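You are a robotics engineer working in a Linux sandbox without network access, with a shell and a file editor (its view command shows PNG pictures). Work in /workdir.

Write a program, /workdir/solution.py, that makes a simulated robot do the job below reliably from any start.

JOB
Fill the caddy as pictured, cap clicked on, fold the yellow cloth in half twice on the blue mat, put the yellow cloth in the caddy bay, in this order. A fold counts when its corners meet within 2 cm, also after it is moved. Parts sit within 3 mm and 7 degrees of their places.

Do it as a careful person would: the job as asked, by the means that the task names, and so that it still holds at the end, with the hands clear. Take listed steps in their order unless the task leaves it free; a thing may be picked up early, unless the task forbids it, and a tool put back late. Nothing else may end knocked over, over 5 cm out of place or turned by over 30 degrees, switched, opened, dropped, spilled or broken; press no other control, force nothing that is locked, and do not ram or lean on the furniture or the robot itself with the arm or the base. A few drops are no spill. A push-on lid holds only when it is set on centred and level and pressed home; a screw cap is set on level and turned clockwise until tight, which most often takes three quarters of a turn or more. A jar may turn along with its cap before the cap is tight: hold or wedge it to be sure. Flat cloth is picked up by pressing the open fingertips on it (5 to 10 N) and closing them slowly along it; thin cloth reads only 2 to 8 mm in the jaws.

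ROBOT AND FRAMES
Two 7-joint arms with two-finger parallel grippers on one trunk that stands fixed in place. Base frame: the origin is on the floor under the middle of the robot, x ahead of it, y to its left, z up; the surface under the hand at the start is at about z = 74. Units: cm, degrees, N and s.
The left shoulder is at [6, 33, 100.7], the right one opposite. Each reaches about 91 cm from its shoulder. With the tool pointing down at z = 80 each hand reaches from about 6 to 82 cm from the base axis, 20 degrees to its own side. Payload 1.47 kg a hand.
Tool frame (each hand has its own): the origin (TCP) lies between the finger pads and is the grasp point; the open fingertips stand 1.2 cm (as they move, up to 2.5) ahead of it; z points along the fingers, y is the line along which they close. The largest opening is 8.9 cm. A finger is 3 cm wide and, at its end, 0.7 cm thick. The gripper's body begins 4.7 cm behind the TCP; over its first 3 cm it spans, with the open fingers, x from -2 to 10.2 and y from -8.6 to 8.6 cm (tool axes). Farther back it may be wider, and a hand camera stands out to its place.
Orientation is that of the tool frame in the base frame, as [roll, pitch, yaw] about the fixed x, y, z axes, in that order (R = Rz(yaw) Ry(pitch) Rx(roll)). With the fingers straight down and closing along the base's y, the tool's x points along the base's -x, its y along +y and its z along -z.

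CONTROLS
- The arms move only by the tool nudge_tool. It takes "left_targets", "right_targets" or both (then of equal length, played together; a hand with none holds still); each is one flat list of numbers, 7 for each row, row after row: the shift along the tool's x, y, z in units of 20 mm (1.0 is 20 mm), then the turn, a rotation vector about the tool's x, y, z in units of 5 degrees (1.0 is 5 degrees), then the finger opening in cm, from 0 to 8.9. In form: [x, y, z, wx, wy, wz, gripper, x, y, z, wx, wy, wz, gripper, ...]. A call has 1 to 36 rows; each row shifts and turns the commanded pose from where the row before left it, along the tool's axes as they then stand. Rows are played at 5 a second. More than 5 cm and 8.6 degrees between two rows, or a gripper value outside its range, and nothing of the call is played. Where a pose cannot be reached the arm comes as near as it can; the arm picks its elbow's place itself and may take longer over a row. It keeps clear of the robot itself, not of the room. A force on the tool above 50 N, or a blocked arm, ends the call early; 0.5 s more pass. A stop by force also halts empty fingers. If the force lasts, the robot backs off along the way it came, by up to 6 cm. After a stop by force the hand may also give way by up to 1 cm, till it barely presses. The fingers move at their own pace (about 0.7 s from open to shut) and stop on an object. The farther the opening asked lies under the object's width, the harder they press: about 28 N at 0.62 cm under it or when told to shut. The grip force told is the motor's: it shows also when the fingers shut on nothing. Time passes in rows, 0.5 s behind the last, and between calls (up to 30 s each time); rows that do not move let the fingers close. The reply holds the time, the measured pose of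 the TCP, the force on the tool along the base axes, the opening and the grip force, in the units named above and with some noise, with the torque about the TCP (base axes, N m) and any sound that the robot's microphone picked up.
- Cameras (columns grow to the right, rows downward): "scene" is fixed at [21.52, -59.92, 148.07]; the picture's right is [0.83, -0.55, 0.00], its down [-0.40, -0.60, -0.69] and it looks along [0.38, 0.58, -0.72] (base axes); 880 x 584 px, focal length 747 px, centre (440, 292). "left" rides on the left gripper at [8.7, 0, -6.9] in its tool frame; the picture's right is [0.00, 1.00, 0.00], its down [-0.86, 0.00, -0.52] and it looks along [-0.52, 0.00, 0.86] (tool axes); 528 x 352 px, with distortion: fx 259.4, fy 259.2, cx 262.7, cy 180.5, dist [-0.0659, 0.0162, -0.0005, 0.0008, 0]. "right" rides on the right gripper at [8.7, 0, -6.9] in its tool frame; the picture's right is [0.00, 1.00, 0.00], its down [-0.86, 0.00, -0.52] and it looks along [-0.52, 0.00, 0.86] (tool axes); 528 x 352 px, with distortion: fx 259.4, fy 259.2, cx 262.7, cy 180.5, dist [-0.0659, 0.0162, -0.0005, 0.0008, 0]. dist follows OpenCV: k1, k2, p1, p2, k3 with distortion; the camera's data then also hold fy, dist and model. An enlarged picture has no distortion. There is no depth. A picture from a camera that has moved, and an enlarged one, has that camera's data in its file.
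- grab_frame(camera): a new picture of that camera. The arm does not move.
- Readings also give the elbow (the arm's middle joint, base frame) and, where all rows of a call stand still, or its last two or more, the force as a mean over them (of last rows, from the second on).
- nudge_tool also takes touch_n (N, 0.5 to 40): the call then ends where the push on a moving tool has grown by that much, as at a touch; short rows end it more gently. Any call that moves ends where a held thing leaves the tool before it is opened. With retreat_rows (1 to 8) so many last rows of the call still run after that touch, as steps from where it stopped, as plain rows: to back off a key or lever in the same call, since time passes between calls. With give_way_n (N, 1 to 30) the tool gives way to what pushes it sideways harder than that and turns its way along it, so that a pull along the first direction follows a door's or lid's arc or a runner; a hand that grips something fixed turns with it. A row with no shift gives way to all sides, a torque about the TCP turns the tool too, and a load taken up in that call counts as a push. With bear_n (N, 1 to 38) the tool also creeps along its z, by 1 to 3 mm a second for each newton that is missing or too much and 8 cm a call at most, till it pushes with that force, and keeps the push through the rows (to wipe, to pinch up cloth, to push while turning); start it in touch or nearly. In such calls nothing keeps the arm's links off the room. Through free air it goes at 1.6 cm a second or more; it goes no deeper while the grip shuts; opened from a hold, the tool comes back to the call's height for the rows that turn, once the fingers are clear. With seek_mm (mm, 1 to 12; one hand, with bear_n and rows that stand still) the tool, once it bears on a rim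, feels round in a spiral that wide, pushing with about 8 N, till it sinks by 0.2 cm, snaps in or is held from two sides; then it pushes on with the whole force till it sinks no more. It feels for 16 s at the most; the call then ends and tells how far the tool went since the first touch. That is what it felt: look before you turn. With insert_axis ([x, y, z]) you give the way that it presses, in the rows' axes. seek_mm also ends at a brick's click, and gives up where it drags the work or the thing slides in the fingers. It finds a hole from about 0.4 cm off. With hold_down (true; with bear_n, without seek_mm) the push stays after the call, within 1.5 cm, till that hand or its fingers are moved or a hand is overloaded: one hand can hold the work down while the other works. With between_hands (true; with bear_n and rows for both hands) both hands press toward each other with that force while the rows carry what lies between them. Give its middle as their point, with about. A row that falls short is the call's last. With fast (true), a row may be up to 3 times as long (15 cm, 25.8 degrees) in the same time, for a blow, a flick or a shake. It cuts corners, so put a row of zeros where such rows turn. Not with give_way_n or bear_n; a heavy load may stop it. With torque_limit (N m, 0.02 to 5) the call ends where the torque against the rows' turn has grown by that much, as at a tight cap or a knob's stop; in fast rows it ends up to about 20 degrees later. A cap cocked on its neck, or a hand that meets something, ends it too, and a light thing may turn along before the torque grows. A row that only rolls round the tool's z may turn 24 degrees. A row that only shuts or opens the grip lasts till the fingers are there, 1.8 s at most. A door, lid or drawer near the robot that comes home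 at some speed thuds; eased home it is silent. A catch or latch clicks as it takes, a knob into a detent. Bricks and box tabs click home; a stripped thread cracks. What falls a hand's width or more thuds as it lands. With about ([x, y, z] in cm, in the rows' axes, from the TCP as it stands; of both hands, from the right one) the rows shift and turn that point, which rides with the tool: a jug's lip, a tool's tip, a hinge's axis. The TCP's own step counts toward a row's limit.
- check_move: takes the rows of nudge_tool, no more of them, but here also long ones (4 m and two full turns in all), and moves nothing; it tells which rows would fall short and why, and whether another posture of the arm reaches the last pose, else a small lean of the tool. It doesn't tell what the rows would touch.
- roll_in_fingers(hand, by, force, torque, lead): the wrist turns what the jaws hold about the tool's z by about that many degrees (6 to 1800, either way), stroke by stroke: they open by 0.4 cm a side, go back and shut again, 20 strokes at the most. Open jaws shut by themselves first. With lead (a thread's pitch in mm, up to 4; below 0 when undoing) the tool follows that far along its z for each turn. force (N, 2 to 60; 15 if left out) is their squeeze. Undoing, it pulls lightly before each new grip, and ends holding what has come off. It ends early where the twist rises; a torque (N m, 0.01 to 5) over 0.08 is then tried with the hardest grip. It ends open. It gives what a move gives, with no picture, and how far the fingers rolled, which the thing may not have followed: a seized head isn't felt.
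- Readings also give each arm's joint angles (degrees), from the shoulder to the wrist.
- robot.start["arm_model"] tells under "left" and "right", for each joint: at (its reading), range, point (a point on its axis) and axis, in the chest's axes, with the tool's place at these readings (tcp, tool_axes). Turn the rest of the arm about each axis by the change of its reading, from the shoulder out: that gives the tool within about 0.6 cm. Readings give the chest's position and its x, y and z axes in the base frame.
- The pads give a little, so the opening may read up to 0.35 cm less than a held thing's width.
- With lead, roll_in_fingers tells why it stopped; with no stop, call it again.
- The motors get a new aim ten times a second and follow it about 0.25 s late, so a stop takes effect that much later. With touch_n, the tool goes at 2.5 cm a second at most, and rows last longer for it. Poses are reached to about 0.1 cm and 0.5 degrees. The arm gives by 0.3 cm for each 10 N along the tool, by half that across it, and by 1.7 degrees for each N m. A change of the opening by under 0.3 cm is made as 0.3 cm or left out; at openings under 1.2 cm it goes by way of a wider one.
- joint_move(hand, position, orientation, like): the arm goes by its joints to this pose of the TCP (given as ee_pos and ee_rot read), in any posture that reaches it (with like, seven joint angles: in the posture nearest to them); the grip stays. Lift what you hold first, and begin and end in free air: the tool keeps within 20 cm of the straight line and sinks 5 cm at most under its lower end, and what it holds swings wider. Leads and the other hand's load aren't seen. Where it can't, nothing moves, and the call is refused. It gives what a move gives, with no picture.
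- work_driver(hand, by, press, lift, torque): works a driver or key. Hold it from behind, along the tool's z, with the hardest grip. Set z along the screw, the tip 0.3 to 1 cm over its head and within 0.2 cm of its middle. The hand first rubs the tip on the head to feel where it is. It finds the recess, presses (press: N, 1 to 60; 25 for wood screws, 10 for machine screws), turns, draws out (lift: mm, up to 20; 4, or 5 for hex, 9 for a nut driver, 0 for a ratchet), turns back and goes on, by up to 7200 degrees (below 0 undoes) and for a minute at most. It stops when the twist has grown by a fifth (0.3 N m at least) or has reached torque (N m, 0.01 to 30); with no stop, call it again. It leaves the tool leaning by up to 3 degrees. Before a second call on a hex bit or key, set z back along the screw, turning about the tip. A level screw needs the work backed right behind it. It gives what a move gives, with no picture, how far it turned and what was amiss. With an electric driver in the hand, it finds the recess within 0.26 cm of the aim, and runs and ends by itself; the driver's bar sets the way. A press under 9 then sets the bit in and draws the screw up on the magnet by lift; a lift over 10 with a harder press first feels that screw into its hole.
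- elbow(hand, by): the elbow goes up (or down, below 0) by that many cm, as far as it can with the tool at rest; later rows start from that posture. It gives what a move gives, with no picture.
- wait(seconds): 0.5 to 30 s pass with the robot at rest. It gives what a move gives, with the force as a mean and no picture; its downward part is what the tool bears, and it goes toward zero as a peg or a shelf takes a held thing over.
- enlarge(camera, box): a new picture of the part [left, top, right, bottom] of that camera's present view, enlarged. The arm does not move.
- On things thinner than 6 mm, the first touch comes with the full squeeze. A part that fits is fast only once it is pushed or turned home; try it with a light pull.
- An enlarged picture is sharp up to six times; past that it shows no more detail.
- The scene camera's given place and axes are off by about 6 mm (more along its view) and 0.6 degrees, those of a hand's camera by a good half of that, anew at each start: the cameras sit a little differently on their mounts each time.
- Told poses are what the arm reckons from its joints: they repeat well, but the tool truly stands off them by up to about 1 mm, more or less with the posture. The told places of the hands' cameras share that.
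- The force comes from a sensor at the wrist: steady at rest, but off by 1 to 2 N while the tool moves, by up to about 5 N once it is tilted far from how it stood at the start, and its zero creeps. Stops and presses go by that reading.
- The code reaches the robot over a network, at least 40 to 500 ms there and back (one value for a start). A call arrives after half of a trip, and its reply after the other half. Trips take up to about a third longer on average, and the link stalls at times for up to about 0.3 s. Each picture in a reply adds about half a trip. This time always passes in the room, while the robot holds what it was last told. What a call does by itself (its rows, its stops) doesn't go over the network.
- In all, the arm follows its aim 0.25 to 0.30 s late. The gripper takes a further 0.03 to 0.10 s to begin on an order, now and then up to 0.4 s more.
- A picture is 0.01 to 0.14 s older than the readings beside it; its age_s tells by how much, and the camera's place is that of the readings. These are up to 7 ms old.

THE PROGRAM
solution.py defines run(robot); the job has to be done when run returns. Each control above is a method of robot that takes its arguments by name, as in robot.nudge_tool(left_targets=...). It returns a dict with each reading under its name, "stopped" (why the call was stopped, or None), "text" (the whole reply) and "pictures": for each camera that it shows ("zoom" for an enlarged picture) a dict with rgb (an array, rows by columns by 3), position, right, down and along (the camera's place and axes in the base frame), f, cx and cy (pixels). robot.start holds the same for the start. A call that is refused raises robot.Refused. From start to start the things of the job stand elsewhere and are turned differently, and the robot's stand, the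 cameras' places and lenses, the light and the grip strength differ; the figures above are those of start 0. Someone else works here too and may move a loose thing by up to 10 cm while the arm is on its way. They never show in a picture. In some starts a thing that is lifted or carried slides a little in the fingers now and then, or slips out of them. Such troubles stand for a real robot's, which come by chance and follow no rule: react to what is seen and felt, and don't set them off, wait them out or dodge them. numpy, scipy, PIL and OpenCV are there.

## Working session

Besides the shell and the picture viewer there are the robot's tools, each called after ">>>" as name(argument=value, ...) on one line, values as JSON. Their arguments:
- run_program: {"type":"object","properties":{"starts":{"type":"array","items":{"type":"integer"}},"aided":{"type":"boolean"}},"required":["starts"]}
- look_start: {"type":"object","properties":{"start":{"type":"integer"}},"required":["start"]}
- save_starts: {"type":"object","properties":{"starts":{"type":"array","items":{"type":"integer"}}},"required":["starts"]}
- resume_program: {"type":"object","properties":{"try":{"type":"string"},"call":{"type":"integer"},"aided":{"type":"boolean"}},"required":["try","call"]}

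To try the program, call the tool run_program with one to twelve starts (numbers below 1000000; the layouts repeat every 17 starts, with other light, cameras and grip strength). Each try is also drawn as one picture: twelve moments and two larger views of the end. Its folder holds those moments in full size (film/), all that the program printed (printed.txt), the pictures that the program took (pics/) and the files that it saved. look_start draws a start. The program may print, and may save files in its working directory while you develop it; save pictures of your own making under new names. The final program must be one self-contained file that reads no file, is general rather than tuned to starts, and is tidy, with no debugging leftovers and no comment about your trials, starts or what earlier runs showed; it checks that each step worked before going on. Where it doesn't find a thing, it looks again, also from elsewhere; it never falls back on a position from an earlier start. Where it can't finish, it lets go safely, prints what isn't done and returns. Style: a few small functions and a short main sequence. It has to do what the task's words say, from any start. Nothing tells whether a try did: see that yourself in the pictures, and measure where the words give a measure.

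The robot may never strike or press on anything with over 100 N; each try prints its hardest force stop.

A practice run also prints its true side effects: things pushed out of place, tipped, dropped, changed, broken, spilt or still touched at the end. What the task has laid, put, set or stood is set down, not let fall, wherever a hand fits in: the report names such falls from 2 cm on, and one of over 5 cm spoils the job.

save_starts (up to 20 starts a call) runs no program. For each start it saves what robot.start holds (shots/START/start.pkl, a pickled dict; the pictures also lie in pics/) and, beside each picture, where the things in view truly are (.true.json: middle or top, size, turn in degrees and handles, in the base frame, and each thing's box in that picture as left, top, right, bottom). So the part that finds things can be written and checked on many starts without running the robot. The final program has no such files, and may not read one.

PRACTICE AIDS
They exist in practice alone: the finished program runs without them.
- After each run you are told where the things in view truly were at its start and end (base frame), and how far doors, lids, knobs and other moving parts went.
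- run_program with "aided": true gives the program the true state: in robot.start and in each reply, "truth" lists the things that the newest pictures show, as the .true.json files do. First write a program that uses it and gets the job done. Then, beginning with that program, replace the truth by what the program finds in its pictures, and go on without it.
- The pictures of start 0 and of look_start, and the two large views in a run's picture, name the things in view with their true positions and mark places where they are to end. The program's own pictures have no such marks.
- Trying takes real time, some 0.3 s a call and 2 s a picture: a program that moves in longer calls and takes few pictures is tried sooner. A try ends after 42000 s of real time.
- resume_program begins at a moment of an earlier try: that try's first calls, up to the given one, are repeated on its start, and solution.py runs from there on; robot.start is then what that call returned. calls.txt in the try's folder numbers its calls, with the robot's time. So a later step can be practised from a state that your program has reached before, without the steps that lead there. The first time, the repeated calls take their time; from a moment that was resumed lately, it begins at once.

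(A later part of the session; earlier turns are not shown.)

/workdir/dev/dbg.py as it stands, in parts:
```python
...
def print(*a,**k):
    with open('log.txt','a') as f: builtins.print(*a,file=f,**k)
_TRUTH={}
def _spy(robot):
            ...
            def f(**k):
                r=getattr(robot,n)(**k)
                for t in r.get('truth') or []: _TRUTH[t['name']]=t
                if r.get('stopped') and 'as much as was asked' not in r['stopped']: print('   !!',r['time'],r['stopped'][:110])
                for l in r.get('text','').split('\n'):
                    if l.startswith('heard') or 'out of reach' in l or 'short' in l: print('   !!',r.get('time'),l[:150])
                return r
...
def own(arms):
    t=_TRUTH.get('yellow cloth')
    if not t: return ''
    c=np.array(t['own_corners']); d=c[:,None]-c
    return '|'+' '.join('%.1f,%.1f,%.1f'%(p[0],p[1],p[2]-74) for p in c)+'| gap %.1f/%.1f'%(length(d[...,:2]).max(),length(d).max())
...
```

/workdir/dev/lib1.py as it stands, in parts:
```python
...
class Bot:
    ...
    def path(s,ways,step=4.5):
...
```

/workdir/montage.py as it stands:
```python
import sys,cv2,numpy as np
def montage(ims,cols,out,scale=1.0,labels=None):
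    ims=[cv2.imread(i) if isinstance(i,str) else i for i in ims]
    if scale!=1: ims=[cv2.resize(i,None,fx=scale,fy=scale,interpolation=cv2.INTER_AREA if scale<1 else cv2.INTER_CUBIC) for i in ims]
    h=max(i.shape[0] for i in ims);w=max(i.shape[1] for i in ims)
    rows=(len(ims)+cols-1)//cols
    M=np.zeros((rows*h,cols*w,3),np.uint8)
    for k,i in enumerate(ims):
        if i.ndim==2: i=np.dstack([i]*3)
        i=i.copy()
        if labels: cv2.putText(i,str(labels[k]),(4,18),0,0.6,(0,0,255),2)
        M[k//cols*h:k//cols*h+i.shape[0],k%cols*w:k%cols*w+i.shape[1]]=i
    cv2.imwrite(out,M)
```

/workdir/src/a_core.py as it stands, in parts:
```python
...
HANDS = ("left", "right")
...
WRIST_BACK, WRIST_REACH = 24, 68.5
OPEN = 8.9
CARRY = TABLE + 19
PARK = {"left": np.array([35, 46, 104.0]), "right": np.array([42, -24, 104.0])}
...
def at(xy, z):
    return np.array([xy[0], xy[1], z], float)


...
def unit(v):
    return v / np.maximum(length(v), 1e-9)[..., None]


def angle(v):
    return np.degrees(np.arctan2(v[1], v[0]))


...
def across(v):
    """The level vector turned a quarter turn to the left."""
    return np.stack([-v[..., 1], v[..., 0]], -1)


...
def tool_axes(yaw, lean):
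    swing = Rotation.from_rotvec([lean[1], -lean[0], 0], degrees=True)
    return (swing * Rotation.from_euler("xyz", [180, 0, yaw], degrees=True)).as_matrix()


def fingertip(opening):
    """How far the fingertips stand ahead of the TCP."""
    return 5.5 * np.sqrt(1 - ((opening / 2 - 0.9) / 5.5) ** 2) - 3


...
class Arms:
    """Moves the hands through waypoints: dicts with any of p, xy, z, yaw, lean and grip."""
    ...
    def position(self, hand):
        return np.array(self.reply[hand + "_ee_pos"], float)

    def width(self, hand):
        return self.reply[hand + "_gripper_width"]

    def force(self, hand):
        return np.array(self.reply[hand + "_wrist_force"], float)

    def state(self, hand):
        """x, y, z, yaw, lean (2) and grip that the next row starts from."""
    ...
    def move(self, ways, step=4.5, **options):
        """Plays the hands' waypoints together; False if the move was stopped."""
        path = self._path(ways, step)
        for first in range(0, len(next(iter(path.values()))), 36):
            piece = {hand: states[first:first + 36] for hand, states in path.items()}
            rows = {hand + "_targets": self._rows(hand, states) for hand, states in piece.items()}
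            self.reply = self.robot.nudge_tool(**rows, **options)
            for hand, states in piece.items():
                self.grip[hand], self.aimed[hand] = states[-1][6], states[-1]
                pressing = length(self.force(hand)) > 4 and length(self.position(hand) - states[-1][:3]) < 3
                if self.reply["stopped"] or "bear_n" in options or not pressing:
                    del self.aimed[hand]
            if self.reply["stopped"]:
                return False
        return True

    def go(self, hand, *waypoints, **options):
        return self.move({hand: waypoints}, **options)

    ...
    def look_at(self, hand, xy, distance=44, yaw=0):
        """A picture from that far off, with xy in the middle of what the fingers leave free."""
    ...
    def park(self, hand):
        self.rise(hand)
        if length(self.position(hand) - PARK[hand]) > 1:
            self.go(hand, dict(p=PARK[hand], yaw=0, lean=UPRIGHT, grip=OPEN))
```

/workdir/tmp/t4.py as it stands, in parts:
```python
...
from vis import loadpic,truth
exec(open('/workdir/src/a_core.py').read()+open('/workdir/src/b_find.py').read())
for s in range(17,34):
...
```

```bash
cd /workdir; for k in 3 14; do echo == $k; cut -c1-230 runs/032_start$k/log.txt | tail -24; tail -32 runs/032_start$k/calls.txt | cut -c1-110; done
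```

```text
== 3
MAT [45.62 13.62] [[45.2, 13.5, 74.1], -90.0, None] [[47.9, -19.4, 75.3], -88.0, 0]
  SEE [49.31 35.14] area 229 w 21.44 d 16.41 full 0.651 turn -27.5 |53.7,42.8,0.1 44.8,40.5,0.1 37.4,30.2,0.2 58.9,34.9,0.1| gap 22.0/22.0 42.6
DRAG [40.5  31.03] -30.074446581530356 [32.   -3.88]
  SEE [38.66 16.18] area 552 w 28.45 d 28.94 full 0.670 turn 38.7 |39.3,35.0,0.2 34.3,25.5,0.2 35.1,-3.1,0.2 58.2,15.0,0.4| gap 38.3/38.3 59.4
  SEE [38.71 16.17] area 551 w 28.44 d 29.03 full 0.668 turn 38.7 |39.3,35.0,0.2 34.3,25.5,0.2 35.1,-3.1,0.2 58.2,15.0,0.4| gap 38.3/38.3 61.8
SPREAD [55.08 15.73] 43.14081801446806 [36.25  0.22] 24.010849035921265 24.393089566053423
  pinched [0.24, 0.24] [array([43.  ,  0.14, -0.  ]), array([23.6,  0. , -0. ])]
  taut 25.240000000000002 |35.1,26.1,3.2 33.7,-0.7,3.5 35.8,-4.2,27.4 35.6,25.6,27.1| gap 30.3/38.8
  SEE [44.91 10.79] area 740 w 30.59 d 25.98 full 0.931 turn 0.9 |31.6,26.1,0.2 32.2,-2.6,0.3 58.8,-3.7,0.2 57.6,25.3,0.2| gap 40.3/40.3 91.6
SPREAD [34.36 24.12] 91.57138731486042 [34.74 -0.73] 91.91641182159809 24.84365454213728
  pinched [0.4, 0.29] [array([91.3, -0.1, -0.1]), array([92. ,  0.1,  0. ])]
  taut 25.22 |34.1,25.8,27.4 34.4,-3.9,27.1 35.1,-4.4,3.3 34.7,24.8,3.1| gap 30.2/38.7
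  SEE [45.5  10.47] area 763 w 29.60 d 26.40 full 0.976 turn 0.0 |55.8,25.2,0.7 55.9,-3.7,0.8 32.2,-4.4,0.3 32.2,24.9,0.2| gap 37.9/37.9 124.7
FOLD1 {'left': Pinch(spot=array([47.16, 23.33]), along=array([-0.01,  1.  ])), 'right': Pinch(spot=array([47.09, -2.31]), along=array([-0.02,  1.  ]))}
  pinched [0.32, 0.29] [array([90.8, -0.1, -0. ]), array([91.5,  0.1,  0.1])]
  SEE [41.35 11.08] area 432 w 30.06 d 14.76 full 0.974 turn 0.3 |48.6,25.9,0.6 48.7,-3.4,0.4 48.4,-3.9,0.2 48.5,25.5,0.2| gap 29.8/29.8 155.9
FOLD2 [43.31 25.87] [43.55 -3.82]
   !! 165.9 stopped in row 6 (left hand): the force on the tool passed its limit at 56 N (the readings are from after the 
  scooped 2.75 -0.700227286815039 [-0.9 -0.9  2.8] |48.3,27.0,0.4 48.9,-2.1,0.4 48.6,-2.7,0.2 48.2,26.7,0.2| gap 29.7/29.7
  raised 0.67 [43.82 23.97 77.54] |47.2,26.9,2.0 49.0,-1.4,0.4 48.7,-2.1,0.2 47.9,26.7,1.5| gap 29.0/29.1
  laid [43.49  2.12 77.39] 0.67 |48.1,3.8,2.2 49.0,-1.5,0.4 48.7,-2.1,0.2 50.5,20.6,0.5| gap 22.8/22.8
  opened |48.0,1.2,3.5 49.0,-1.4,0.4 48.7,-2.1,0.2 51.0,20.6,0.3| gap 22.8/22.8
  combed |46.3,-4.3,0.2 49.1,-1.5,0.4 48.7,-2.1,0.2 51.6,17.7,0.2| gap 22.6/22.6
  SEE [42.16  9.08] area 279 w 25.10 d 15.89 full 0.699 turn -7.2 |46.3,-4.2,0.2 49.1,-1.5,0.4 48.7,-2.1,0.2 51.6,17.7,0.2| gap 22.5/22.5 183.9
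45 108.7 s nudge_tool
46 113.5 s nudge_tool
47 115.5 s nudge_tool
48 117.0 s nudge_tool
49 120.4 s nudge_tool
50 121.5 s nudge_tool
51 124.7 s nudge_tool
52 125.0 s grab_frame
53 129.2 s nudge_tool
54 130.8 s nudge_tool
55 136.6 s nudge_tool
56 138.5 s nudge_tool
57 140.9 s nudge_tool
58 144.3 s nudge_tool
59 147.0 s nudge_tool
60 148.2 s nudge_tool
61 151.4 s nudge_tool
62 152.7 s nudge_tool
63 155.9 s nudge_tool
64 156.1 s grab_frame
65 159.5 s nudge_tool
66 162.5 s nudge_tool
67 164.2 s nudge_tool
68 165.9 s nudge_tool
69 167.0 s nudge_tool
70 170.9 s nudge_tool
71 172.9 s nudge_tool
72 175.1 s nudge_tool
73 176.9 s nudge_tool
74 180.9 s nudge_tool
75 183.9 s nudge_tool
76 184.1 s grab_frame
== 14
  pinched [0.29, 0.36] [array([57.3 ,  0.44, -0.05]), array([15.5 ,  0.31,  0.4 ])]
  taut 18.04 |54.0,22.3,3.2 55.5,-0.2,3.8 55.6,-2.1,27.7 55.1,21.9,27.0| gap 24.5/34.6
  SEE [66.3  10.51] area 674 w 25.55 d 29.75 full 0.886 turn 2.9 |52.2,23.0,0.2 53.8,-3.2,0.3 80.5,-1.7,0.4 80.9,21.8,0.2| gap 37.6/37.6 90.9
SPREAD [54.97 20.7 ] 88.17373799530776 [56.04 -0.89] 104.51064056237301 21.613136860886925
  pinched [0.36, 0.29] [array([88.2 , -0.01, -0.2 ]), array([105.  ,   0.19,   0.05])]
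  taut 24.87 |53.9,25.6,27.0 53.8,-3.9,27.2 56.1,-4.2,3.6 54.8,24.5,3.2| gap 29.9/38.0
  SEE [66.42 10.08] area 755 w 29.39 d 26.38 full 0.974 turn 2.9 |76.2,25.4,0.4 77.5,-3.4,0.8 53.8,-5.5,0.4 52.6,24.1,0.2| gap 38.2/38.2 124.1
FOLD1 {'left': Pinch(spot=array([67.59, 23.1 ]), along=array([-0.07,  1.  ])), 'right': Pinch(spot=array([68.64, -2.72]), along=array([-0.05,  1.  ]))}
  pinched [0.29, 0.33] [array([93.5 ,  0.21, -0.19]), array([93.1 , -0.49,  9.09])]
  SEE [61.01 10.62] area 427 w 29.90 d 14.65 full 0.974 turn 0.4 |68.3,25.6,0.4 68.1,-3.6,0.3 67.7,-4.5,0.2 68.0,25.1,0.3| gap 30.1/30.1 152.6
FOLD2 [62.91 25.4 ] [63.18 -4.24]
  scooped 1.0 -0.7402272868150452 [-2.4 15.7 29.3] |67.9,25.0,0.2 68.5,-2.1,0.3 68.1,-3.0,0.2 68.0,24.4,0.9| gap 28.0/28.0
  raised 0.92 [62.88 21.34 76.77] |67.0,23.8,0.2 68.5,-2.9,0.3 68.1,-3.8,0.2 67.1,23.2,0.9| gap 27.6/27.6
  laid [62.99  1.7  76.97] 0.4 |67.6,3.2,1.8 68.2,-5.7,0.3 67.8,-6.6,0.2 67.3,3.3,1.5| gap 9.9/10.0
  opened |68.0,0.4,3.3 68.3,-4.8,0.3 67.9,-5.7,0.2 67.2,2.8,2.9| gap 8.5/8.9
  combed |67.8,-6.8,3.7 67.5,-8.6,0.3 67.9,-8.6,0.1 67.4,-4.6,2.8| gap 4.0/4.9
  SEE [61.19 -2.52] area 190 w 13.78 d 15.05 full 0.919 turn -1.8 |67.9,-7.3,3.7 67.2,-8.7,0.3 67.8,-8.7,0.1 67.7,-6.3,2.5| gap 2.5/3.9 181.8
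BAY [63.21 -9.12]
   !! 189.0 stopped in row 12 (right hand): the force on the tool passed its limit at 53 N (the readings are from after th
  scooped 2.08 -1.0294031355718294 [-0.3  2.1  3.1] |67.5,-6.1,4.2 67.6,-7.3,0.8 68.1,-7.1,0.3 67.1,-5.9,2.9| gap 1.6/4.1
  raised 1.0 [63.87 -7.22 77.48] |67.4,-6.8,4.4 67.5,-7.2,1.1 68.0,-7.0,0.6 67.0,-6.4,3.1| gap 1.2/3.9
  over [ 78.74 -20.29  90.03] |78.8,-24.1,16.5 78.2,-23.3,13.1 79.0,-24.3,12.8 79.5,-23.7,15.3| gap 1.4/3.7
  laid [ 67.49 -20.61  77.82] [-89.5   0.   -0.1] |67.7,-24.4,4.4 66.3,-23.7,1.3 66.8,-24.7,0.7 68.0,-24.1,3.1| gap 1.7/3.8
  SEE [ 71.33 -18.19] area 189 w 15.45 d 14.82 full 0.824 turn 4.9 |66.4,-25.2,3.1 64.6,-24.6,0.5 67.3,-25.3,0.5 68.1,-24.8,2.3| gap 3.5/3.9 207.3
53 136.1 s nudge_tool
54 138.2 s nudge_tool
55 139.5 s nudge_tool
56 142.7 s nudge_tool
57 144.3 s nudge_tool
58 145.5 s nudge_tool
59 148.5 s nudge_tool
60 149.5 s nudge_tool
61 152.6 s nudge_tool
62 152.6 s grab_frame
63 155.3 s nudge_tool
64 158.7 s nudge_tool
65 160.9 s nudge_tool
66 164.5 s nudge_tool
67 165.5 s nudge_tool
68 169.1 s nudge_tool
69 171.5 s nudge_tool
70 173.5 s nudge_tool
71 176.2 s nudge_tool
72 179.8 s nudge_tool
73 181.8 s nudge_tool
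74 181.9 s grab_frame
75 184.2 s nudge_tool
76 186.2 s nudge_tool
77 189.0 s nudge_tool
78 189.8 s nudge_tool
79 192.9 s nudge_tool
80 197.6 s nudge_tool
81 201.3 s nudge_tool
82 204.3 s nudge_tool
83 207.3 s nudge_tool
84 207.3 s grab_frame
```

```bash
cd /workdir; ls runs/032_start14/pics runs/032_start14/film; cat dev/lib3.py dev/e14.py dev/e15.py dev/e16.py dev/e17.py | cut -c1-200; for r in 015_start8 016_start16 017_start16 018_start16 019_start16 020_start16 021_start16; do echo == $r; grep -E "GAPS|shut|width|w [0-9]" runs/$r/log.txt | cut -c1-170 | tail -6; done
```

```text
runs/032_start14/film:
00_0s.png
01_14s.png
02_46s.png
03_58s.png
04_74s.png
05_86s.png
06_103s.png
07_120s.png
08_144s.png
09_161s.png
10_193s.png
11_207s.png

runs/032_start14/pics:
000_left.json
000_left.png
000_right.json
000_right.png
000_scene.json
000_scene.png
005_right.json
005_right.png
007_right.json
007_right.png
010_right.json
010_right.png
012_right.json
012_right.png
015_right.json
015_right.png
017_right.json
017_right.png
021_left.json
021_left.png
031_right.json
031_right.png
050_right.json
050_right.png
067_right.json
067_right.png
083_right.json
083_right.png
098_right.json
098_right.png
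110_right.json
110_right.png
H=['left','right']; Z=A(0,0); L=29.5
S3={h:P(SH[h],100.7) for h in H}
def wd(b,h): return b.last[h+'_gripper_width']
def leaned(h,p,axis=None,base=Z):
    d=unit(p[:2]-SH[h]); axis=d if axis is None else axis*np.sign(axis@d)
    for t in range(0,41):
        lean=base+axis*t
        if np.linalg.norm(p-24*orient(0,lean)[:,2]-S3[h])<=69: break
    return lean
def tcp(q,lean,z,w=3): return P(q,z)-orient(0,lean)[:,2]*tip(w)+A(0,0,1.5*np.sin(np.radians(np.linalg.norm(lean))))
def pinch(b,spots,w0,force=7,z0=81):
    multi(b,{h:[W(p=tcp(q,lean,z0),yaw=yaw,g=w0,lean=lean),W(p=tcp(q,lean,75.2)),W(p=tcp(q,lean,74.35))] for h,(q,yaw,lean) in spots.items()})
    t0=b.last['time']
    multi(b,{h:[W()]*4 for h in spots},bear_n=force)
    for h in spots: b.show(h,'   bear %.1fs'%(b.last['time']-t0))
    t0=b.last['time']
    multi(b,{h:[W(g=0)] for h in spots})
    for h in spots: b.show(h,'   shut %.1fs'%(b.last['time']-t0))
    return min(wd(b,h) for h in spots)>0.1
def letgo(b,hands,g=3,up=83): multi(b,{h:[W(g=g),W(z=b.pos(h)[2]+2.5),W(z=up)] for h in hands},step=3)
def caddy_edge(cad,x0,x1):
    a=cad['yaw']; u,v=head(a),head(a+90); c=np.array(cad['centre'][:2])
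    pts=np.array([c+u*9.8*s+v*13.3*t for s in np.linspace(-1,1,21) for t in np.linspace(-1,1,21)])
    pts=pts[(pts[:,0]>x0)&(pts[:,0]<x1)]
    return pts[:,1].max() if len(pts) else -99
def slide(b,h,q,goal,yaw):
    lean=leaned(h,P(q,77)); b.go(h,W(p=tcp(q,lean,84),yaw=yaw,g=1.2,lean=lean),W(p=tcp(q,lean,76)),W(p=tcp(q,lean,74.5)))
    b.show(h,'   press')
    b.go(h,W(),W(),W(),W(xy=goal),step=3,bear_n=4); b.show(h,'   slid')
    b.go(h,W(z=82))
def lift_lay(b,cl,cr,n,x0,yr,ar=1.8):
    e=unit(cl-cr); ql=cl-1.8*e+2.5*n; qr=cr+ar*e+2.5*n
    if not pinch(b,{'left':(ql,ang(e),leaned('left',P(ql,80),e)),'right':(qr,ang(e),leaned('right',P(qr,80),e))},4.0):
        letgo(b,H); return False
    half=np.linalg.norm(ql-qr)/2; y=yr+L/2+(ar-1.8)/2
    def w(h,x,z,half):
        p=A(x,y+half*(1 if h=='left' else -1),z); return W(p=p,yaw=90,lean=leaned(h,p,A(1,0)))
    multi(b,{h:[W(z=84),w(h,x0+3,105,half)] for h in H},step=3.5); b.cloth('lifted')
    if b.last['stopped']: letgo(b,H); return False
    multi(b,{h:[w(h,x0+3,105,half+2.5)] for h in H},step=0.4,touch_n=1.5); b.cloth('stretched')
    half=(b.pos('left')[1]-b.pos('right')[1])/2-0.4
    multi(b,{h:[w(h,x0-3,102.5,half),w(h,x0+20,87,half),w(h,x0+24.5,77.8,half)] for h in H},step=2.5); b.cloth('laid')
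    multi(b,{h:[W(g=2),W(xy=b.pos(h)[:2]+A(1,0),g=4,z=78.5),W(z=84)] for h in H},step=3)
    return True
def view(b,q,z,park):
    p=P(q,z); b.both([W(p=p,yaw=0,g=8.9,lean=leaned('left',p,A(1,0)))],[park]); b.pic('left')
def flatten(b,m,cad,rounds):
    c=b.cloth(); cen=np.array(b.truth('yellow cloth')['centre'])
    yr=max(m[1]-17,caddy_edge(cad,0,200)+3.5); x0=max(m[0]-18.5,32)
    b.home('left',A(m[0]-10,30,100),-90); b.home('right',A(m[0]-15,-28,102),50)
    d=unit((cen-c[2])[:2]); slide(b,'left',c[2][:2]+d*3,A(x0+4,yr+3),ang(-d))
    park=W(p=A(x0,yr-18,100),lean=Z)
    view(b,A(x0+18,yr+15),104,park); c=b.cloth('dragged')[:,:2]; stamp(b,'dragged')
    for i in range(2):
        if lift_lay(b,c[3],c[2],perp(unit(c[3]-c[2])),x0,yr,4.2): break
        c=b.cloth()[:,:2]
    else: return
    view(b,A(x0+22,yr+15),104,park); c=b.cloth('flat')[:,:2]; stamp(b,'flat'); nl,nr,fr,fl=c
    sq=abs(wrap(ang(nl-nr)-90-ang(fl-nl+fr-nr))); print('shear',round(sq,1))
    if rounds>1 or sq>2.5:
        if not lift_lay(b,nl,nr,-perp(unit(nl-nr)),x0,yr): return
        view(b,A(x0+22,yr+15),104,park); c=b.cloth('flat2')[:,:2]; stamp(b,'flat2'); fl,fr,nr,nl=c
        print('shear',round(abs(wrap(ang(nl-nr)-90-ang(fl-nl+fr-nr))),1))
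    return x0,nl,nr,fr,fl
def fold1(b,m,cad,x0,nl,nr,fr,fl,w0=4.0,off=0):
    dl=unit(fl-nl); dr=unit(fr-nr); e=perp(unit(dl+dr))
    ql=nl+dl*(L/2+off)-e*1.6; qr=nr+dr*(L/2+off)+e*1.6; x0+=2
    if not pinch(b,{'left':(ql,ang(dl)+90,leaned('left',P(ql,82),e)),'right':(qr,ang(dr)+90,leaned('right',P(qr,82),e))},w0): return
    print('F1 widths',wd(b,'left'),wd(b,'right')); half=np.linalg.norm(ql-qr)/2+0.3
    y=max(m[1]-18,caddy_edge(cad,x0-1,x0+22)+1.5)+L/2
    def w(h,x,z):
        p=A(x,y+half*(1 if h=='left' else -1),z); return W(p=p,yaw=90,lean=leaned(h,p,A(1,0)))
    multi(b,{h:[W(p=b.pos(h)+A(0,0,14),lean=leaned(h,b.pos(h)+A(0,0,14),A(1,0))),w(h,x0+19.5,91)] for h in H},step=2.5); b.cloth('hanging')
    multi(b,{h:[w(h,x0+18.5,89.7),w(h,x0+6,82.5),w(h,x0+0.5,77.4)] for h in H},step=2)
    multi(b,{h:[W(g=2),W(xy=b.pos(h)[:2]+A(-0.8,0),g=3.5,z=78.5),W(z=84)] for h in H},step=3)
    view(b,A(x0+16,y),100,W(p=A(x0,y-26,100),yaw=170)); c=b.cloth('FOLD1'); print('GAPS1',c[0]-c[3],c[1]-c[2]); stamp(b,'fold1')
    return c[:,:2]
def zoom(b): b.r.enlarge(camera='left',box=[174,190,354,310])
def test(b,c,w0=6.0,force=12,depth=2.1,d=0.3,lf=8,ln=14,wr=None):
    l=(c[0]+c[3])/2; r=(c[1]+c[2])/2; e=unit(l-r); n=-perp(e); mid=(l+r)/2-e*d
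    qf=mid-n*depth; qn=mid-n*12.9
    sp={'left':(qf,ang(n),-n*lf),'right':(qn,ang(n)+180,n*ln)}
    multi(b,{h:[W(p=tcp(q+n*(2 if h=='left' else -6),lean,84),yaw=yaw,g=w0,lean=lean)] for h,(q,yaw,lean) in sp.items()})
    if not pinch(b,sp,w0,force,z0=79): return
    c1=b.cloth('pinched')[:,:2]; print('MOVED',(c1-c)@e,'widths',wd(b,'left'),wd(b,'right')); zoom(b)
    multi(b,{h:[W(z=b.pos(h)[2]+1.5)] for h in H}); print('unloaded',[(wd(b,h),b.last[h+'_finger_force']) for h in H]); zoom(b)
    multi(b,{h:[W(z=b.pos(h)[2]+6)] for h in H},step=2.5); c1=b.cloth('up')[:,:2]; print('MOVED',(c1-c)@e,[(wd(b,h),b.last[h+'_finger_force']) for h in H]); zoom(b)
def run(robot):
    b=Bot(robot); stamp(b); b.go('left',W()); print('PARAM',PARAM); test(b,b.cloth()[:,:2],**PARAM)
VAR={0:(0.65,4),2:(0.65,5.5),3:(0.8,4),8:(0.5,5.5),9:(0.65,4),10:(0.8,5.5),14:(0.65,5.5),16:(0.65,5),5:(0.5,4),12:(0.65,4.5)}
def run(robot):
    b=Bot(robot); stamp(b); k=layout(b); off,w0=VAR[k]; print('VAR',off,w0)
    m=np.array(b.truth('blue mat')['top']); cad=b.truth('white caddy'); bay=b.truth('caddy bay')
    f=flatten(b,m,cad,2)
    if f is None: return
    c=fold1(b,m,cad,*f,off=off)
    if c is None: return
    r=fold2(b,m,cad,c,w0=w0)
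    if r: transfer(b,cad,bay,*r)
def run(robot):
    b=Bot(robot); stamp(b); b.go('left',W()); cad=b.truth('white caddy'); bay=b.truth('caddy bay'); print('PARAM',PARAM)
    e=-head(92.1); print(rel(b.cloth(),e))
    transfer(b,cad,bay,A(49.2,25.0),e,**PARAM)
def tips(q,u,w,th,z):
    "TCP and lean for the inner pad edge at q (height z); u points from the edge into the cloth"
    lean=u*th; zt=orient(0,lean)[:,2]; yt=A(*(u*np.cos(np.radians(th))),np.sin(np.radians(th)))
    return P(q,z)-yt*w/2-zt*tip(w),lean
def doze(b,h,q,u,yaw,thick,w0=4.0,force=10,extra=1.0):
    th=lambda w: np.degrees(np.arctan(thick/(w+0.7)))+extra
    p,l=tips(q,u,w0,th(w0),74.1+thick)
    b.go(h,W(p=p+A(0,0,6),lean=l,yaw=yaw,g=w0),W(p=p+A(0,0,1)),W(p=p+A(0,0,0.1)))
    b.go(h,*[W()]*4,bear_n=force); b.show(h,'   bear'); dz=b.pos(h)[2]-p[2]; print('dz',dz); zoom(b,h)
    ways=[]
    for w in np.r_[np.arange(w0-0.5,1.2,-0.5),0]:
        p,l=tips(q,u,max(w,0.8),th(max(w,1.2)),74.1+thick); ways.append(W(p=p+A(0,0,dz-0.03*force),lean=l,g=w))
    b.go(h,*ways,W(),W()); b.show(h,'   shut'); b.cloth(); zoom(b,h)
def run(robot):
    b=Bot(robot); stamp(b); b.go('left',W()); print('PARAM',PARAM); c=b.cloth()[:,:2]
    l=(c[0]+c[3])/2; r=(c[1]+c[2])/2; e=unit(l-r); n=-perp(e)
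    doze(b,'left',l-n*2-e*2.8,-e,ang(n),0.26,**PARAM); p=b.pos('left')
    b.go('left',W(z=p[2]+6),step=2); b.cloth('up'); b.show('left'); zoom(b,'left')
    b.go('left',W(z=p[2]+0.5),W(g=2),W(g=4),W(z=p[2]+5),step=2); b.cloth('down'); zoom(b,'left')
== 015_start8
   shut 5.7 t 109.2 left [64.46 18.93 76.86  0.9   1.1  -0.08] F [0.1, -0.4, 13.8] w 0.52 5.7 J [20 39 -8 96  7 44 10]
VAR 4 14 0 lean [0. 0.] moved [-2.3   1.19  1.19 -2.12] width 0.52
  SHORT left 1.01 [20.6, 34.9, -8.4, 95.4, 5.8, 50.1, 10.9] ['time: 111.5', 'left_gripper_width: 4.04', 'left_finger_force: 0.0', 'right_gripper_width: 3.48', 'right_fing
   bear t 115.0 left [64.27  5.03 76.74  0.8   0.3   0.  ] F [-1.3, 1.0, 6.8] w 4.04 0.7 J [30 48 -5 80  5 52 24]
   shut 5.7 t 120.7 left [64.36  5.06 76.82  0.6   0.2  -0.2 ] F [-0.5, 1.3, 7.2] w 0.23 27.8 J [29 48 -5 80  5 52 23]
VAR 4 7 1 lean [0. 0.] moved [0.4  0.81 0.4  0.2 ] width 0.23
== 016_start16
   shut 2.5 t 120.6 left [54.42 30.32 76.82  1.4   1.4  -0.07] F [-1.5, -3.1, 28.5] w 0.28 23.6 J [  7  21  -3 126   2  31   3]
VAR 4 30 0 lean [0. 0.] moved [-1.31  1.17  1.17 -1.52] width 0.28
  SHORT left 1.67 [6.8, 16.0, -4.0, 126.3, 1.6, 37.8, 3.6] ['time: 122.8', 'left_gripper_width: 4.0', 'left_finger_force: 0.1', 'right_gripper_width: 3.45', 'right_finger
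   bear t 126.4 left [54.08 16.54 76.47  1.9   0.2   0.01] F [-1.2, 0.7, 5.6] w 6.05 1.2 J [ 18  25   1 120  -1  34  22]
   shut 2.1 t 128.5 left [54.32 16.53 76.87  2.1   0.81 -0.27] F [0.6, 0.8, 10.3] w 1.15 22.4 J [ 18  25   1 120  -1  34  22]
VAR 6 4 0 lean [0. 0.] moved [-1.64  2.    1.88 -1.44] width 1.15
== 017_start16
   shut 5.7s t 114.1 right [ 42.79  23.6   77.03 182.38  14.26   1.18] F [-0.8, -1.2, 14.4] w 0.44 23.4 J [ 41  52  26  80 -43  50 -98]
MOVED [-1.42  1.6   1.4  -1.23] widths 0.53 0.44
  SHORT left 0.98 [10.9, 13.7, -5.8, 108.6, -10.8, 68.4, 12.3] ['time: 117.0', 'left_gripper_width: 0.23', 'left_finger_force: 23.7', 'right_gripper_width: 0.39', 'right_
  SHORT right 1.18 [44.2, 50.8, 31.8, 62.9, -36.5, 56.4, -103.9] ['time: 117.0', 'left_gripper_width: 0.23', 'left_finger_force: 23.7', 'right_gripper_width: 0.39', 'righ
  SHORT right 1.04 [30.4, 31.7, 29.5, 107.6, -40.4, 42.8, -97.3] ['time: 124.1', 'left_gripper_width: 3.45', 'left_finger_force: 0.1', 'right_gripper_width: 3.52', 'right
GAPS2 7.47
== 018_start16
   bear 2.1s t 108.2 left [54.12 23.55 76.66  1.79 -7.7  -0.14] F [-2.3, 0.3, 11.3] w 5.96 3.2 J [ 12  27  -2 116   3  45  10]
   bear 2.1s t 108.2 right [ 42.4   23.37  76.64 182.3   13.89   0.56] F [-1.6, -1.1, 9.4] w 6.05 2.5 J [ 41  52  26  80 -43  51 -98]
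   shut 5.7s t 113.9 left [54.33 23.53 76.98  1.91 -7.09 -0.44] F [-0.7, 0.2, 16.1] w 0.53 2.6 J [ 12  26  -1 116   3  45  10]
   shut 5.7s t 113.9 right [ 42.66  23.4   77.09 182.38  14.66   1.2 ] F [-0.3, -0.8, 13.7] w 0.76 19.6 J [ 41  51  26  81 -43  50 -97]
MOVED [-3.14  2.6   2.   -2.94] widths 0.53 0.76
GAPS2 2.87
== 019_start16
hang widths 1.13 0.39
GAPS2 along [-0.59 -0.88  1.82 -0.35] across [-1.62 -2.03  0.97  2.69] gap 4.75 q [48.25 24.1 ] [[38.8, 12.8, 75.0], [52.3, 8.9, 74.2], [55.7, 25.9, 75.0], [41.2, 26.0, 7
   bear t 136.6 right [47.73 25.66 76.89  2.18 13.9   0.33] F [-1.4, -0.8, 6.9] w 5.59 1.8 J [ 53  60   8  62 -23  53  67]
   shut t 139.4 right [47.89 23.64 77.25  2.31 14.18  0.67] F [0.2, 2.4, 6.0] w 1.03 22.4 J [ 52  54   8  70 -23  49  68]
   hang t 142.7 right [ 48.56  18.93 102.39   2.36  13.9    0.28] F [0.2, 0.7, -0.5] w 1.03 22.3 J [ 48  35  10  62 -18  76  57]
GAPS3 along [-0.44 -2.28  5.96 -3.25] across [-3.44 -5.81  1.95  7.31] gap 13.15 [[63.0, -17.0, 75.9], [79.3, -16.3, 75.9], [81.8, -11.4, 74.4], [60.9, -2.0, 75.5]]
== 020_start16
   bear 2.0s t 109.6 left [54.15 23.22 76.63  1.91 -7.79 -0.36] F [-2.8, 1.1, 12.8] w 6.07 3.7 J [ 12  27  -1 116   3  45  10]
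   bear 2.0s t 109.6 right [ 42.55  23.21  76.63 182.12  14.08   0.72] F [-2.1, -1.9, 11.8] w 6.07 3.0 J [ 41  52  26  81 -43  50 -97]
   shut 2.7s t 112.3 left [54.44 23.26 77.01  2.02 -6.88 -0.64] F [0.0, 2.2, 18.8] w 1.2 23.7 J [ 12  26  -1 116   4  44  10]
   shut 2.7s t 112.3 right [ 42.77  23.43  77.05 182.12  14.56   1.42] F [0.6, 1.6, 14.3] w 0.44 23.4 J [ 41  52  26  81 -43  50 -97]
MOVED [-2.42  2.41  2.31 -2.32] widths 1.2 0.44
  SHORT right 0.97 [40.7, 50.4, 26.7, 81.5, -42.7, 50.9, -97.7] ['time: 113.5', 'left_gripper_width: 1.15', 'left_finger_force: 23.0', 'right_gripper_width: 0.44', 'right
== 021_start16
hang widths 0.39 0.64
GAPS2 along [-0.87 -0.82  1.13  0.55] across [-0.28 -1.48 -0.21  1.97] gap 3.72 q [48.25 24.1 ] [[41.6, 10.2, 74.6], [54.8, 9.7, 74.2], [55.3, 25.7, 75.7], [41.3, 26.3, 7
   bear t 138.6 right [47.87 25.69 76.92  1.88 14.1   0.27] F [-1.4, -0.1, 5.9] w 5.57 1.3 J [ 53  60   8  62 -23  53  68]
   shut t 140.9 right [48.07 23.66 77.21  1.84 14.08  0.75] F [-0.1, 2.4, 5.5] w 0.64 4.0 J [ 51  55   8  70 -23  49  68]
   hang t 144.2 right [ 48.52  18.88 102.41   1.9   13.79   0.46] F [0.3, 0.7, -0.5] w 0.23 23.9 J [ 48  35  10  62 -18  76  58]
GAPS3 along [ 0.33  1.62  1.19 -3.14] across [ 0.14 -0.28 -1.77  1.91] gap 5.69 [[61.5, -1.9, 75.7], [62.4, -16.0, 74.5], [76.3, -15.8, 74.8], [75.3, -1.1, 74.6]]
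```

```bash
cd /workdir; python3 - <<'E'
import cv2, numpy as np
ims=[cv2.imread(f'runs/032_start14/pics/{n}_right.png') for n in ('067','083','098','110')]
ims=[cv2.resize(i[10:250,110:430],None,fx=2,fy=2,interpolation=cv2.INTER_CUBIC) for i in ims]
cv2.imwrite('tmp/m.png',np.vstack([np.hstack(ims[:2]),np.hstack(ims[2:])]))
E
ls runs/020_start16/pics runs/023_start16/pics runs/024_start16/pics | tr '\n' ' '; python3 -c "
import json;d=json.load(open('shots/0/pics/000_scene.true.json'));print([t for t in d['things'] if 'cloth' in t['name']]); print({k:v for k,v in d.items() if k!='things'})"; pip list 2>/dev/null | head -40; nproc; free -g; which gcc g++ cc clang
```

```text
runs/020_start16/pics: 061_zoom.json 061_zoom.png 063_zoom.json 063_zoom.png 065_zoom.json 065_zoom.png  runs/023_start16/pics: 063_zoom.json 063_zoom.png 065_zoom.json 065_zoom.png 072_left.json 072_left.png  runs/024_start16/pics: 080_zoom.json 080_zoom.png 087_right.json 087_right.png [{'name': 'yellow cloth', 'centre': [59.8, 38.2, 75.8], 'corners': [[53.0, 28.9, 74.2], [59.7, 26.3, 76.8], [70.9, 39.2, 74.1], [56.4, 46.8, 75.3]], 'top_z': 80.2, 'own_corners': [[63.3, 43.2, 74.1], [55.2, 40.1, 74.1], [53.0, 28.9, 74.2], [70.9, 39.2, 74.1]], 'lies_open': 0.27, 'box': [271, 114, 334, 199]}]
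{'time_s': 0.0}
2
               total        used        free      shared  buff/cache   available
Mem:               3           0           3           0           0           3
Swap:              0           0           0which: no gcc in (/usr/local/sbin:/usr/local/bin:/usr/sbin:/usr/bin:/sbin:/bin)
which: no g++ in (/usr/local/sbin:/usr/local/bin:/usr/sbin:/usr/bin:/sbin:/bin)
which: no cc in (/usr/local/sbin:/usr/local/bin:/usr/sbin:/usr/bin:/sbin:/bin)
which: no clang in (/usr/local/sbin:/usr/local/bin:/usr/sbin:/usr/bin:/sbin:/bin)
```

View /workdir/tmp/m.png

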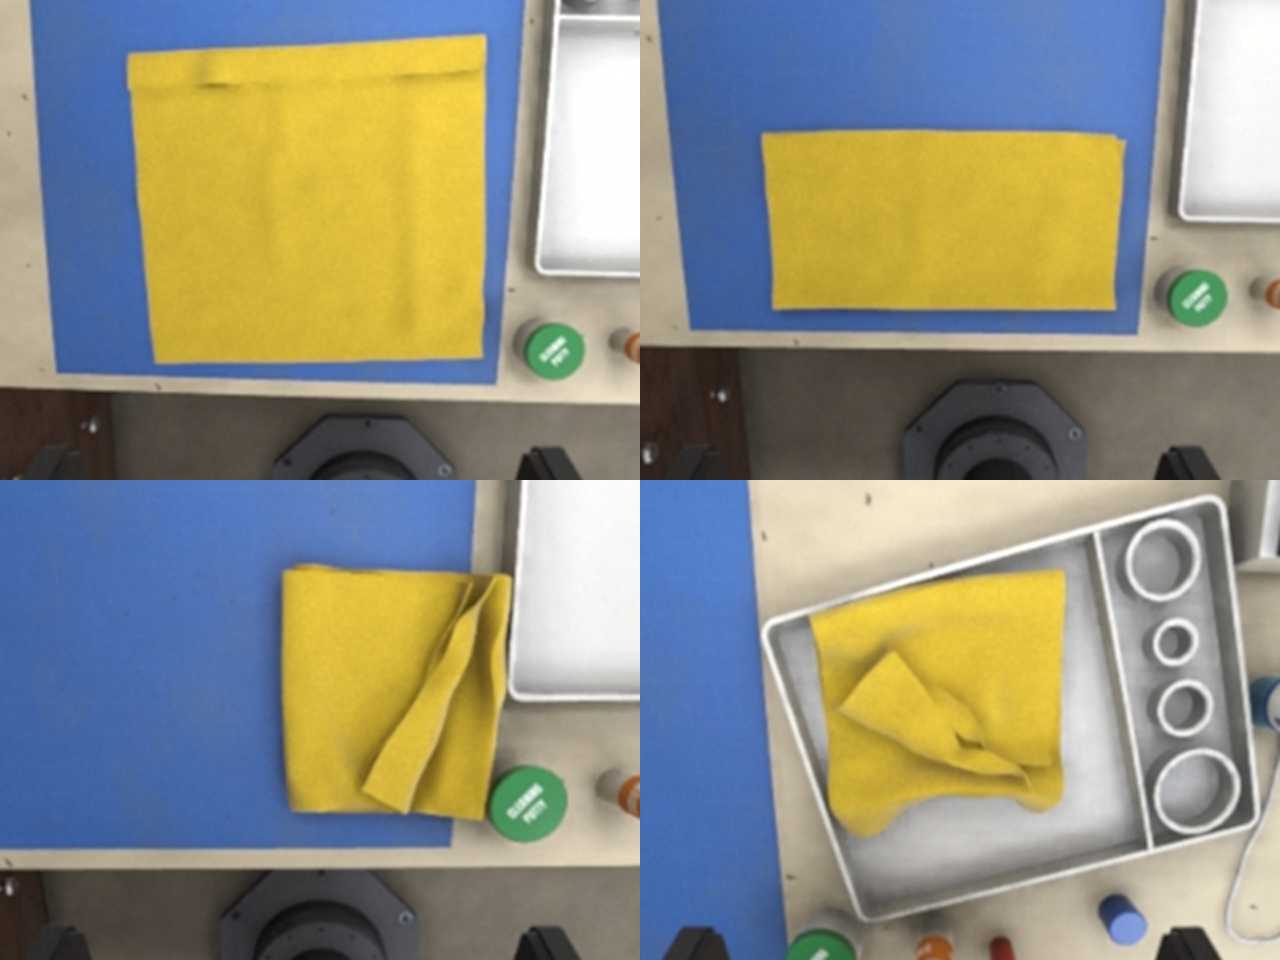

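```bash
cd /workdir; python3 - <<'E'
import re
s=open('src/a_core.py').read()
s=s.replace('''                if self.reply["stopped"] or "bear_n" in options or not pressing:
                    del self.aimed[hand]
''','''                if self.reply["stopped"] or "bear_n" in options or not pressing:
                    del self.aimed[hand]
                if "bear_n" in options and not self.reply["stopped"]:
                    self.aimed[hand] = self.state(hand) - np.eye(7)[2] * GIVE * options["bear_n"]
''')
s=s.replace('OPEN = 8.9\n','OPEN, GIVE = 8.9, 0.042\n')
open('src/a_core.py','w').write(s)
E
cat > dev/x0.py <<'E'
def C(): return np.array(_TRUTH['yellow cloth']['own_corners'])
def W(arms,hands=HANDS): return ' '.join('%s w%.2f f%.0f Fz%.0f'%(h[0],arms.width(h),arms.reply[h+'_finger_force'],arms.force(h)[2]) for h in hands)
def strip():
    "left end, right end of the free edge; unit left; unit ahead"
    c=C()[:,:2]; o=np.argsort(c[:,1]); r,l=c[o[:2]].mean(0),c[o[2:]].mean(0); e=unit(l-r); return l,r,e,-across(e)
def tipat(q,z,yaw,lean,w=3):
    axes=tool_axes(yaw,lean); return at(q,z+1.5*abs(axes[2,0]))-axes[:,2]*fingertip(w)
def stamp(arms,s=''): print('##',s,'sim',arms.reply['time'],time.strftime('%H:%M:%S'))
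def zoom(arms,h,box=(174,190,354,310)): arms.robot.enlarge(camera=h,box=list(box))
E
cat > dev/x1.py <<'E'
def run(robot):
    arms=Arms(_spy(robot)); stamp(arms); arms.go('right',{}); print(own(arms))
    l,r,e,n=strip(); mid=(l+r)/2
    yaw={'left':angle(n),'right':angle(n)+180}; lean={'left':-n*6,'right':n*16}
    def spots(s): return {'left':mid+e*s-n*2.0,'right':mid+e*s-n*12.7}
    sp=spots(0)
    arms.go('right',dict(p=at(sp['right']-n*8-e*12,92),yaw=yaw['right'],lean=lean['right'],grip=4))
    arms.go('left',dict(p=at(sp['left']+n*2+e*10,92),yaw=yaw['left'],lean=lean['left'],grip=4))
    for s,F,w0,mode,end in [(0,15,4,'fast',0),(4,15,4,'slow',0),(-4,25,4,'fast',0),(2,15,5.5,'slow',0),(-2,15,4,'fast',0.4),(6,8,4,'slow',0),(-6,25,5.5,'slow',0.4)]:
        sp=spots(s); P=lambda h,z: tipat(sp[h],z,yaw[h],lean[h],w0)
        arms.move({h:[dict(p=P(h,78.5),grip=w0),dict(p=P(h,75.3)),dict(p=P(h,74.45))] for h in HANDS})
        c0=C()
        arms.move({h:[{}]*4 for h in HANDS},bear_n=F); z0={h:arms.position(h) for h in HANDS}
        print('TEST',s,F,w0,mode,end,'bear',W(arms))
        if mode=='fast': arms.move({h:[dict(grip=end)] for h in HANDS})
        else: arms.move({h:[dict(grip=g) for g in (*np.arange(w0-0.4,1.2,-0.4),end)] for h in HANDS})
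        print('  shut',W(arms),'moved',(C()-c0)[:,:2]@e)
        arms.move({h:[dict(p=z0[h]+(0,0,1.2))] for h in HANDS},step=1); print('  free',W(arms))
        arms.move({h:[dict(p=z0[h]+(0,0,3))] for h in HANDS},step=1); arms.reply=arms.robot.wait(seconds=1.5); print('  up  ',W(arms),'moved',(C()-c0)[:,:2]@e)
        zoom(arms,'left')
        arms.move({h:[dict(p=z0[h]+(0,0,0.6))] for h in HANDS},step=1)
        arms.move({h:[{}]*3 for h in HANDS},bear_n=F)
        arms.move({h:[dict(grip=g) for g in (2,3,w0,w0+0.5)] for h in HANDS})
        arms.move({h:[dict(z=z0[h][2]+3)] for h in HANDS}); print('  back',(C()-c0)[:,:2]@e); stamp(arms)
    arms.move({h:[dict(z=90)] for h in HANDS}); arms.park('left'); arms.look_at('right',mid-n*7,36)
E
cat > dev/x.sh <<'E'
#!/bin/bash
cd /workdir; cat src/[a-y]_*.py dev/dbg.py dev/x0.py "${@/#/dev/}" > solution.py; python3 -m py_compile solution.py
E
chmod +x dev/x.sh; dev/x.sh x1.py
```

```text
(no output)
```

>>> resume_program(try="032_start3", call=63, aided=true)

```text
start 3: the program ran to its end; ended at 340 s after 86 calls; force stops 0; side effects: none; picture: runs/033_start3/film.png
truly, at the start (base frame, cm): white caddy middle [47.9, -19.4, 75.3], turned -88.0 degrees; screen spray middle [35.5, -35.0, 79.3], turned -30.0 degrees; dust brush middle [31.2, -22.0, 78.4], turned -90.0 degrees; swab tube middle [29.4, -14.8, 78.0], turned -55.0 degrees; cleaning putty pot middle [28.9, -27.8, 76.1], turned -117.0 degrees; spray cap middle [43.3, -35.9, 75.4], turned 68.0 degrees; yellow cloth middle [48.3, 37.9, 75.4], its own corners [[53.7, 42.8, 74.1], [44.8, 40.5, 74.1], [37.4, 30.2, 74.2], [58.9, 34.9, 74.1]], 29% lying open; blue mat top [45.2, 13.5, 74.1], turned -90.0 degrees; caddy bay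 top [44.4, -19.5, 74.4], turned -88.0 degrees; wide white plug middle [49.0, -38.8, 74.4], turned -90.0 degrees; white charging lead middle [37.6, -41.5, 74.2]; blue cased phone middle [63.2, -40.1, 78.9], turned -90.0 degrees; slim white plug middle [49.0, -44.2, 74.4], turned -90.0 degrees; caddy leaflet middle [74.9, 12.5, 87.3], turned -91.0 degrees; wide black plug middle [49.0, -49.8, 74.4], turned -90.0 degrees; black charging lead middle [37.6, -52.5, 74.2]
truly, at the end (base frame, cm): white caddy middle [47.9, -19.4, 75.3], turned -88.0 degrees; screen spray middle [35.5, -35.0, 79.3], turned -30.0 degrees; dust brush middle [31.2, -22.0, 78.4], turned -90.0 degrees; swab tube middle [29.4, -14.8, 78.0], turned -55.0 degrees; cleaning putty pot middle [28.9, -27.8, 76.1], turned -117.0 degrees; yellow cloth middle [45.1, 10.8, 74.7], its own corners [[52.9, 21.8, 74.8], [51.3, 0.0, 74.4], [51.7, -1.4, 74.2], [52.5, 23.2, 74.5]], 42% lying open; blue mat top [45.2, 13.5, 74.1], turned -90.0 degrees; caddy bay top [44.4, -19.5, 74.4], turned -88.0 degrees; caddy leaflet middle [74.9, 12.5, 87.3], turned -91.0 degrees
```

```bash
cd /workdir; cut -c1-200 runs/033_start3/log.txt; ls runs/033_start3/pics | grep png | tr '\n' ' '; python3 - <<'E'
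import sys,glob,cv2
sys.path.insert(0,'/workdir')
from montage import montage
fs=sorted(glob.glob('/workdir/runs/033_start3/pics/*.png'))[-8:]
ims=[cv2.resize(cv2.imread(f),(330,220),interpolation=cv2.INTER_AREA) for f in fs]
montage(ims,4,'/workdir/tmp/m.png',1,[f[-12:] for f in fs])
E
```

```text
##  sim 155.9 18:04:33
|48.6,25.9,0.6 48.7,-3.4,0.4 48.4,-3.9,0.2 48.5,25.5,0.2| gap 29.8/29.8
TEST 0 15 4 fast 0 bear l w4.13 f3 Fz16 r w4.08 f2 Fz15
  shut l w0.56 f5 Fz17 r w0.35 f28 Fz14 moved [-1.8  1.4  0.7 -1.7]
  free l w0.24 f28 Fz0 r w0.32 f28 Fz0
  up   l w0.24 f28 Fz-0 r w0.32 f28 Fz0 moved [-2.4  1.9  1.1 -2.1]
  back [-1.1  2.6  1.9 -1.1]
##  sim 188.9 18:11:08
TEST 4 15 4 slow 0 bear l w4.16 f3 Fz16 r w4.13 f3 Fz16
  shut l w0.77 f10 Fz15 r w0.64 f11 Fz17 moved [-1.9  1.1  1.  -1.6]
  free l w0.24 f28 Fz-0 r w0.32 f27 Fz-0
  up   l w0.24 f28 Fz0 r w0.32 f28 Fz-0 moved [-2.   1.4  1.2 -0.2]
  back [-1.3 -0.3 -0.4 -0.9]
##  sim 213.8 18:18:29
TEST -4 25 4 fast 0 bear l w4.24 f5 Fz24 r w4.29 f7 Fz26
  shut l w0.64 f17 Fz24 r w0.40 f6 Fz25 moved [0.2 1.9 1.8 0.3]
  free l w0.24 f27 Fz0 r w0.35 f5 Fz0
  up   l w0.24 f28 Fz0 r w0.35 f6 Fz0 moved [0.  2.6 2.2 0.1]
  back [0.1 0.7 2.3 0.1]
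##  sim 236.7 18:23:04
TEST 2 15 5.5 slow 0 bear l w5.73 f4 Fz16 r w5.47 f3 Fz12
  shut l w0.77 f21 Fz22 r w0.48 f28 Fz18 moved [-3.   0.8  0.1 -2.3]
  free l w0.51 f28 Fz0 r w0.45 f28 Fz0
  up   l w0.51 f28 Fz-0 r w0.45 f27 Fz-0 moved [-4.6  1.3  0.3 -3. ]
  back [-0.8  1.1  0.1  0.2]
##  sim 256.4 18:26:13
TEST -2 15 4 fast 0.4 bear l w4.08 f3 Fz17 r w4.08 f2 Fz12
  shut l w0.51 f4 Fz17 r w0.29 f20 Fz16 moved [0.6 1.9 1.5 0.4]
  free l w0.48 f3 Fz-0 r w0.45 f2 Fz0
  up   l w0.48 f3 Fz-0 r w0.45 f2 Fz0 moved [0.6 2.2 1.7 0.5]
  back [ 0.9  0.  -0.4  0.7]
##  sim 275.1 18:29:24
TEST 6 8 4 slow 0 bear l w4.00 f1 Fz10 r w4.08 f2 Fz9
   !! 280.2 stopped in row 3 (right hand): the held thing left the tool; the commanded pose is now the measured one
  shut l w2.75 f1 Fz2 r w2.80 f0 Fz-0 moved [-0.9  0.   0.  -0.8]
  free l w0.19 f26 Fz-0 r w0.00 f22 Fz0
  up   l w0.19 f26 Fz-0 r w0.00 f21 Fz0 moved [-0.9  0.   0.   0. ]
  back [-0.4  0.   0.   0.1]
##  sim 293.0 18:31:34
TEST -6 25 5.5 slow 0.4 bear l w5.89 f5 Fz13 r w5.28 f8 Fz26
   !! 314.9 stopped in row 7 (right hand): the held thing left the tool; the commanded pose is now the measured one
  shut l w2.85 f0 Fz5 r w2.64 f0 Fz1 moved [-1.8  1.3  0.9 -1.7]
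  free l w0.35 f4 Fz3 r w0.40 f0 Fz0
  up   l w0.35 f3 Fz-0 r w0.40 f0 Fz0 moved [-2.2  1.7  0.9 -2.1]
  back [-2.2 -0.3 -0.6 -2.1]
##  sim 327.5 18:36:58
095_zoom.png 108_zoom.png 121_zoom.png 133_zoom.png 146_zoom.png 158_zoom.png 171_zoom.png 182_right.png 
```

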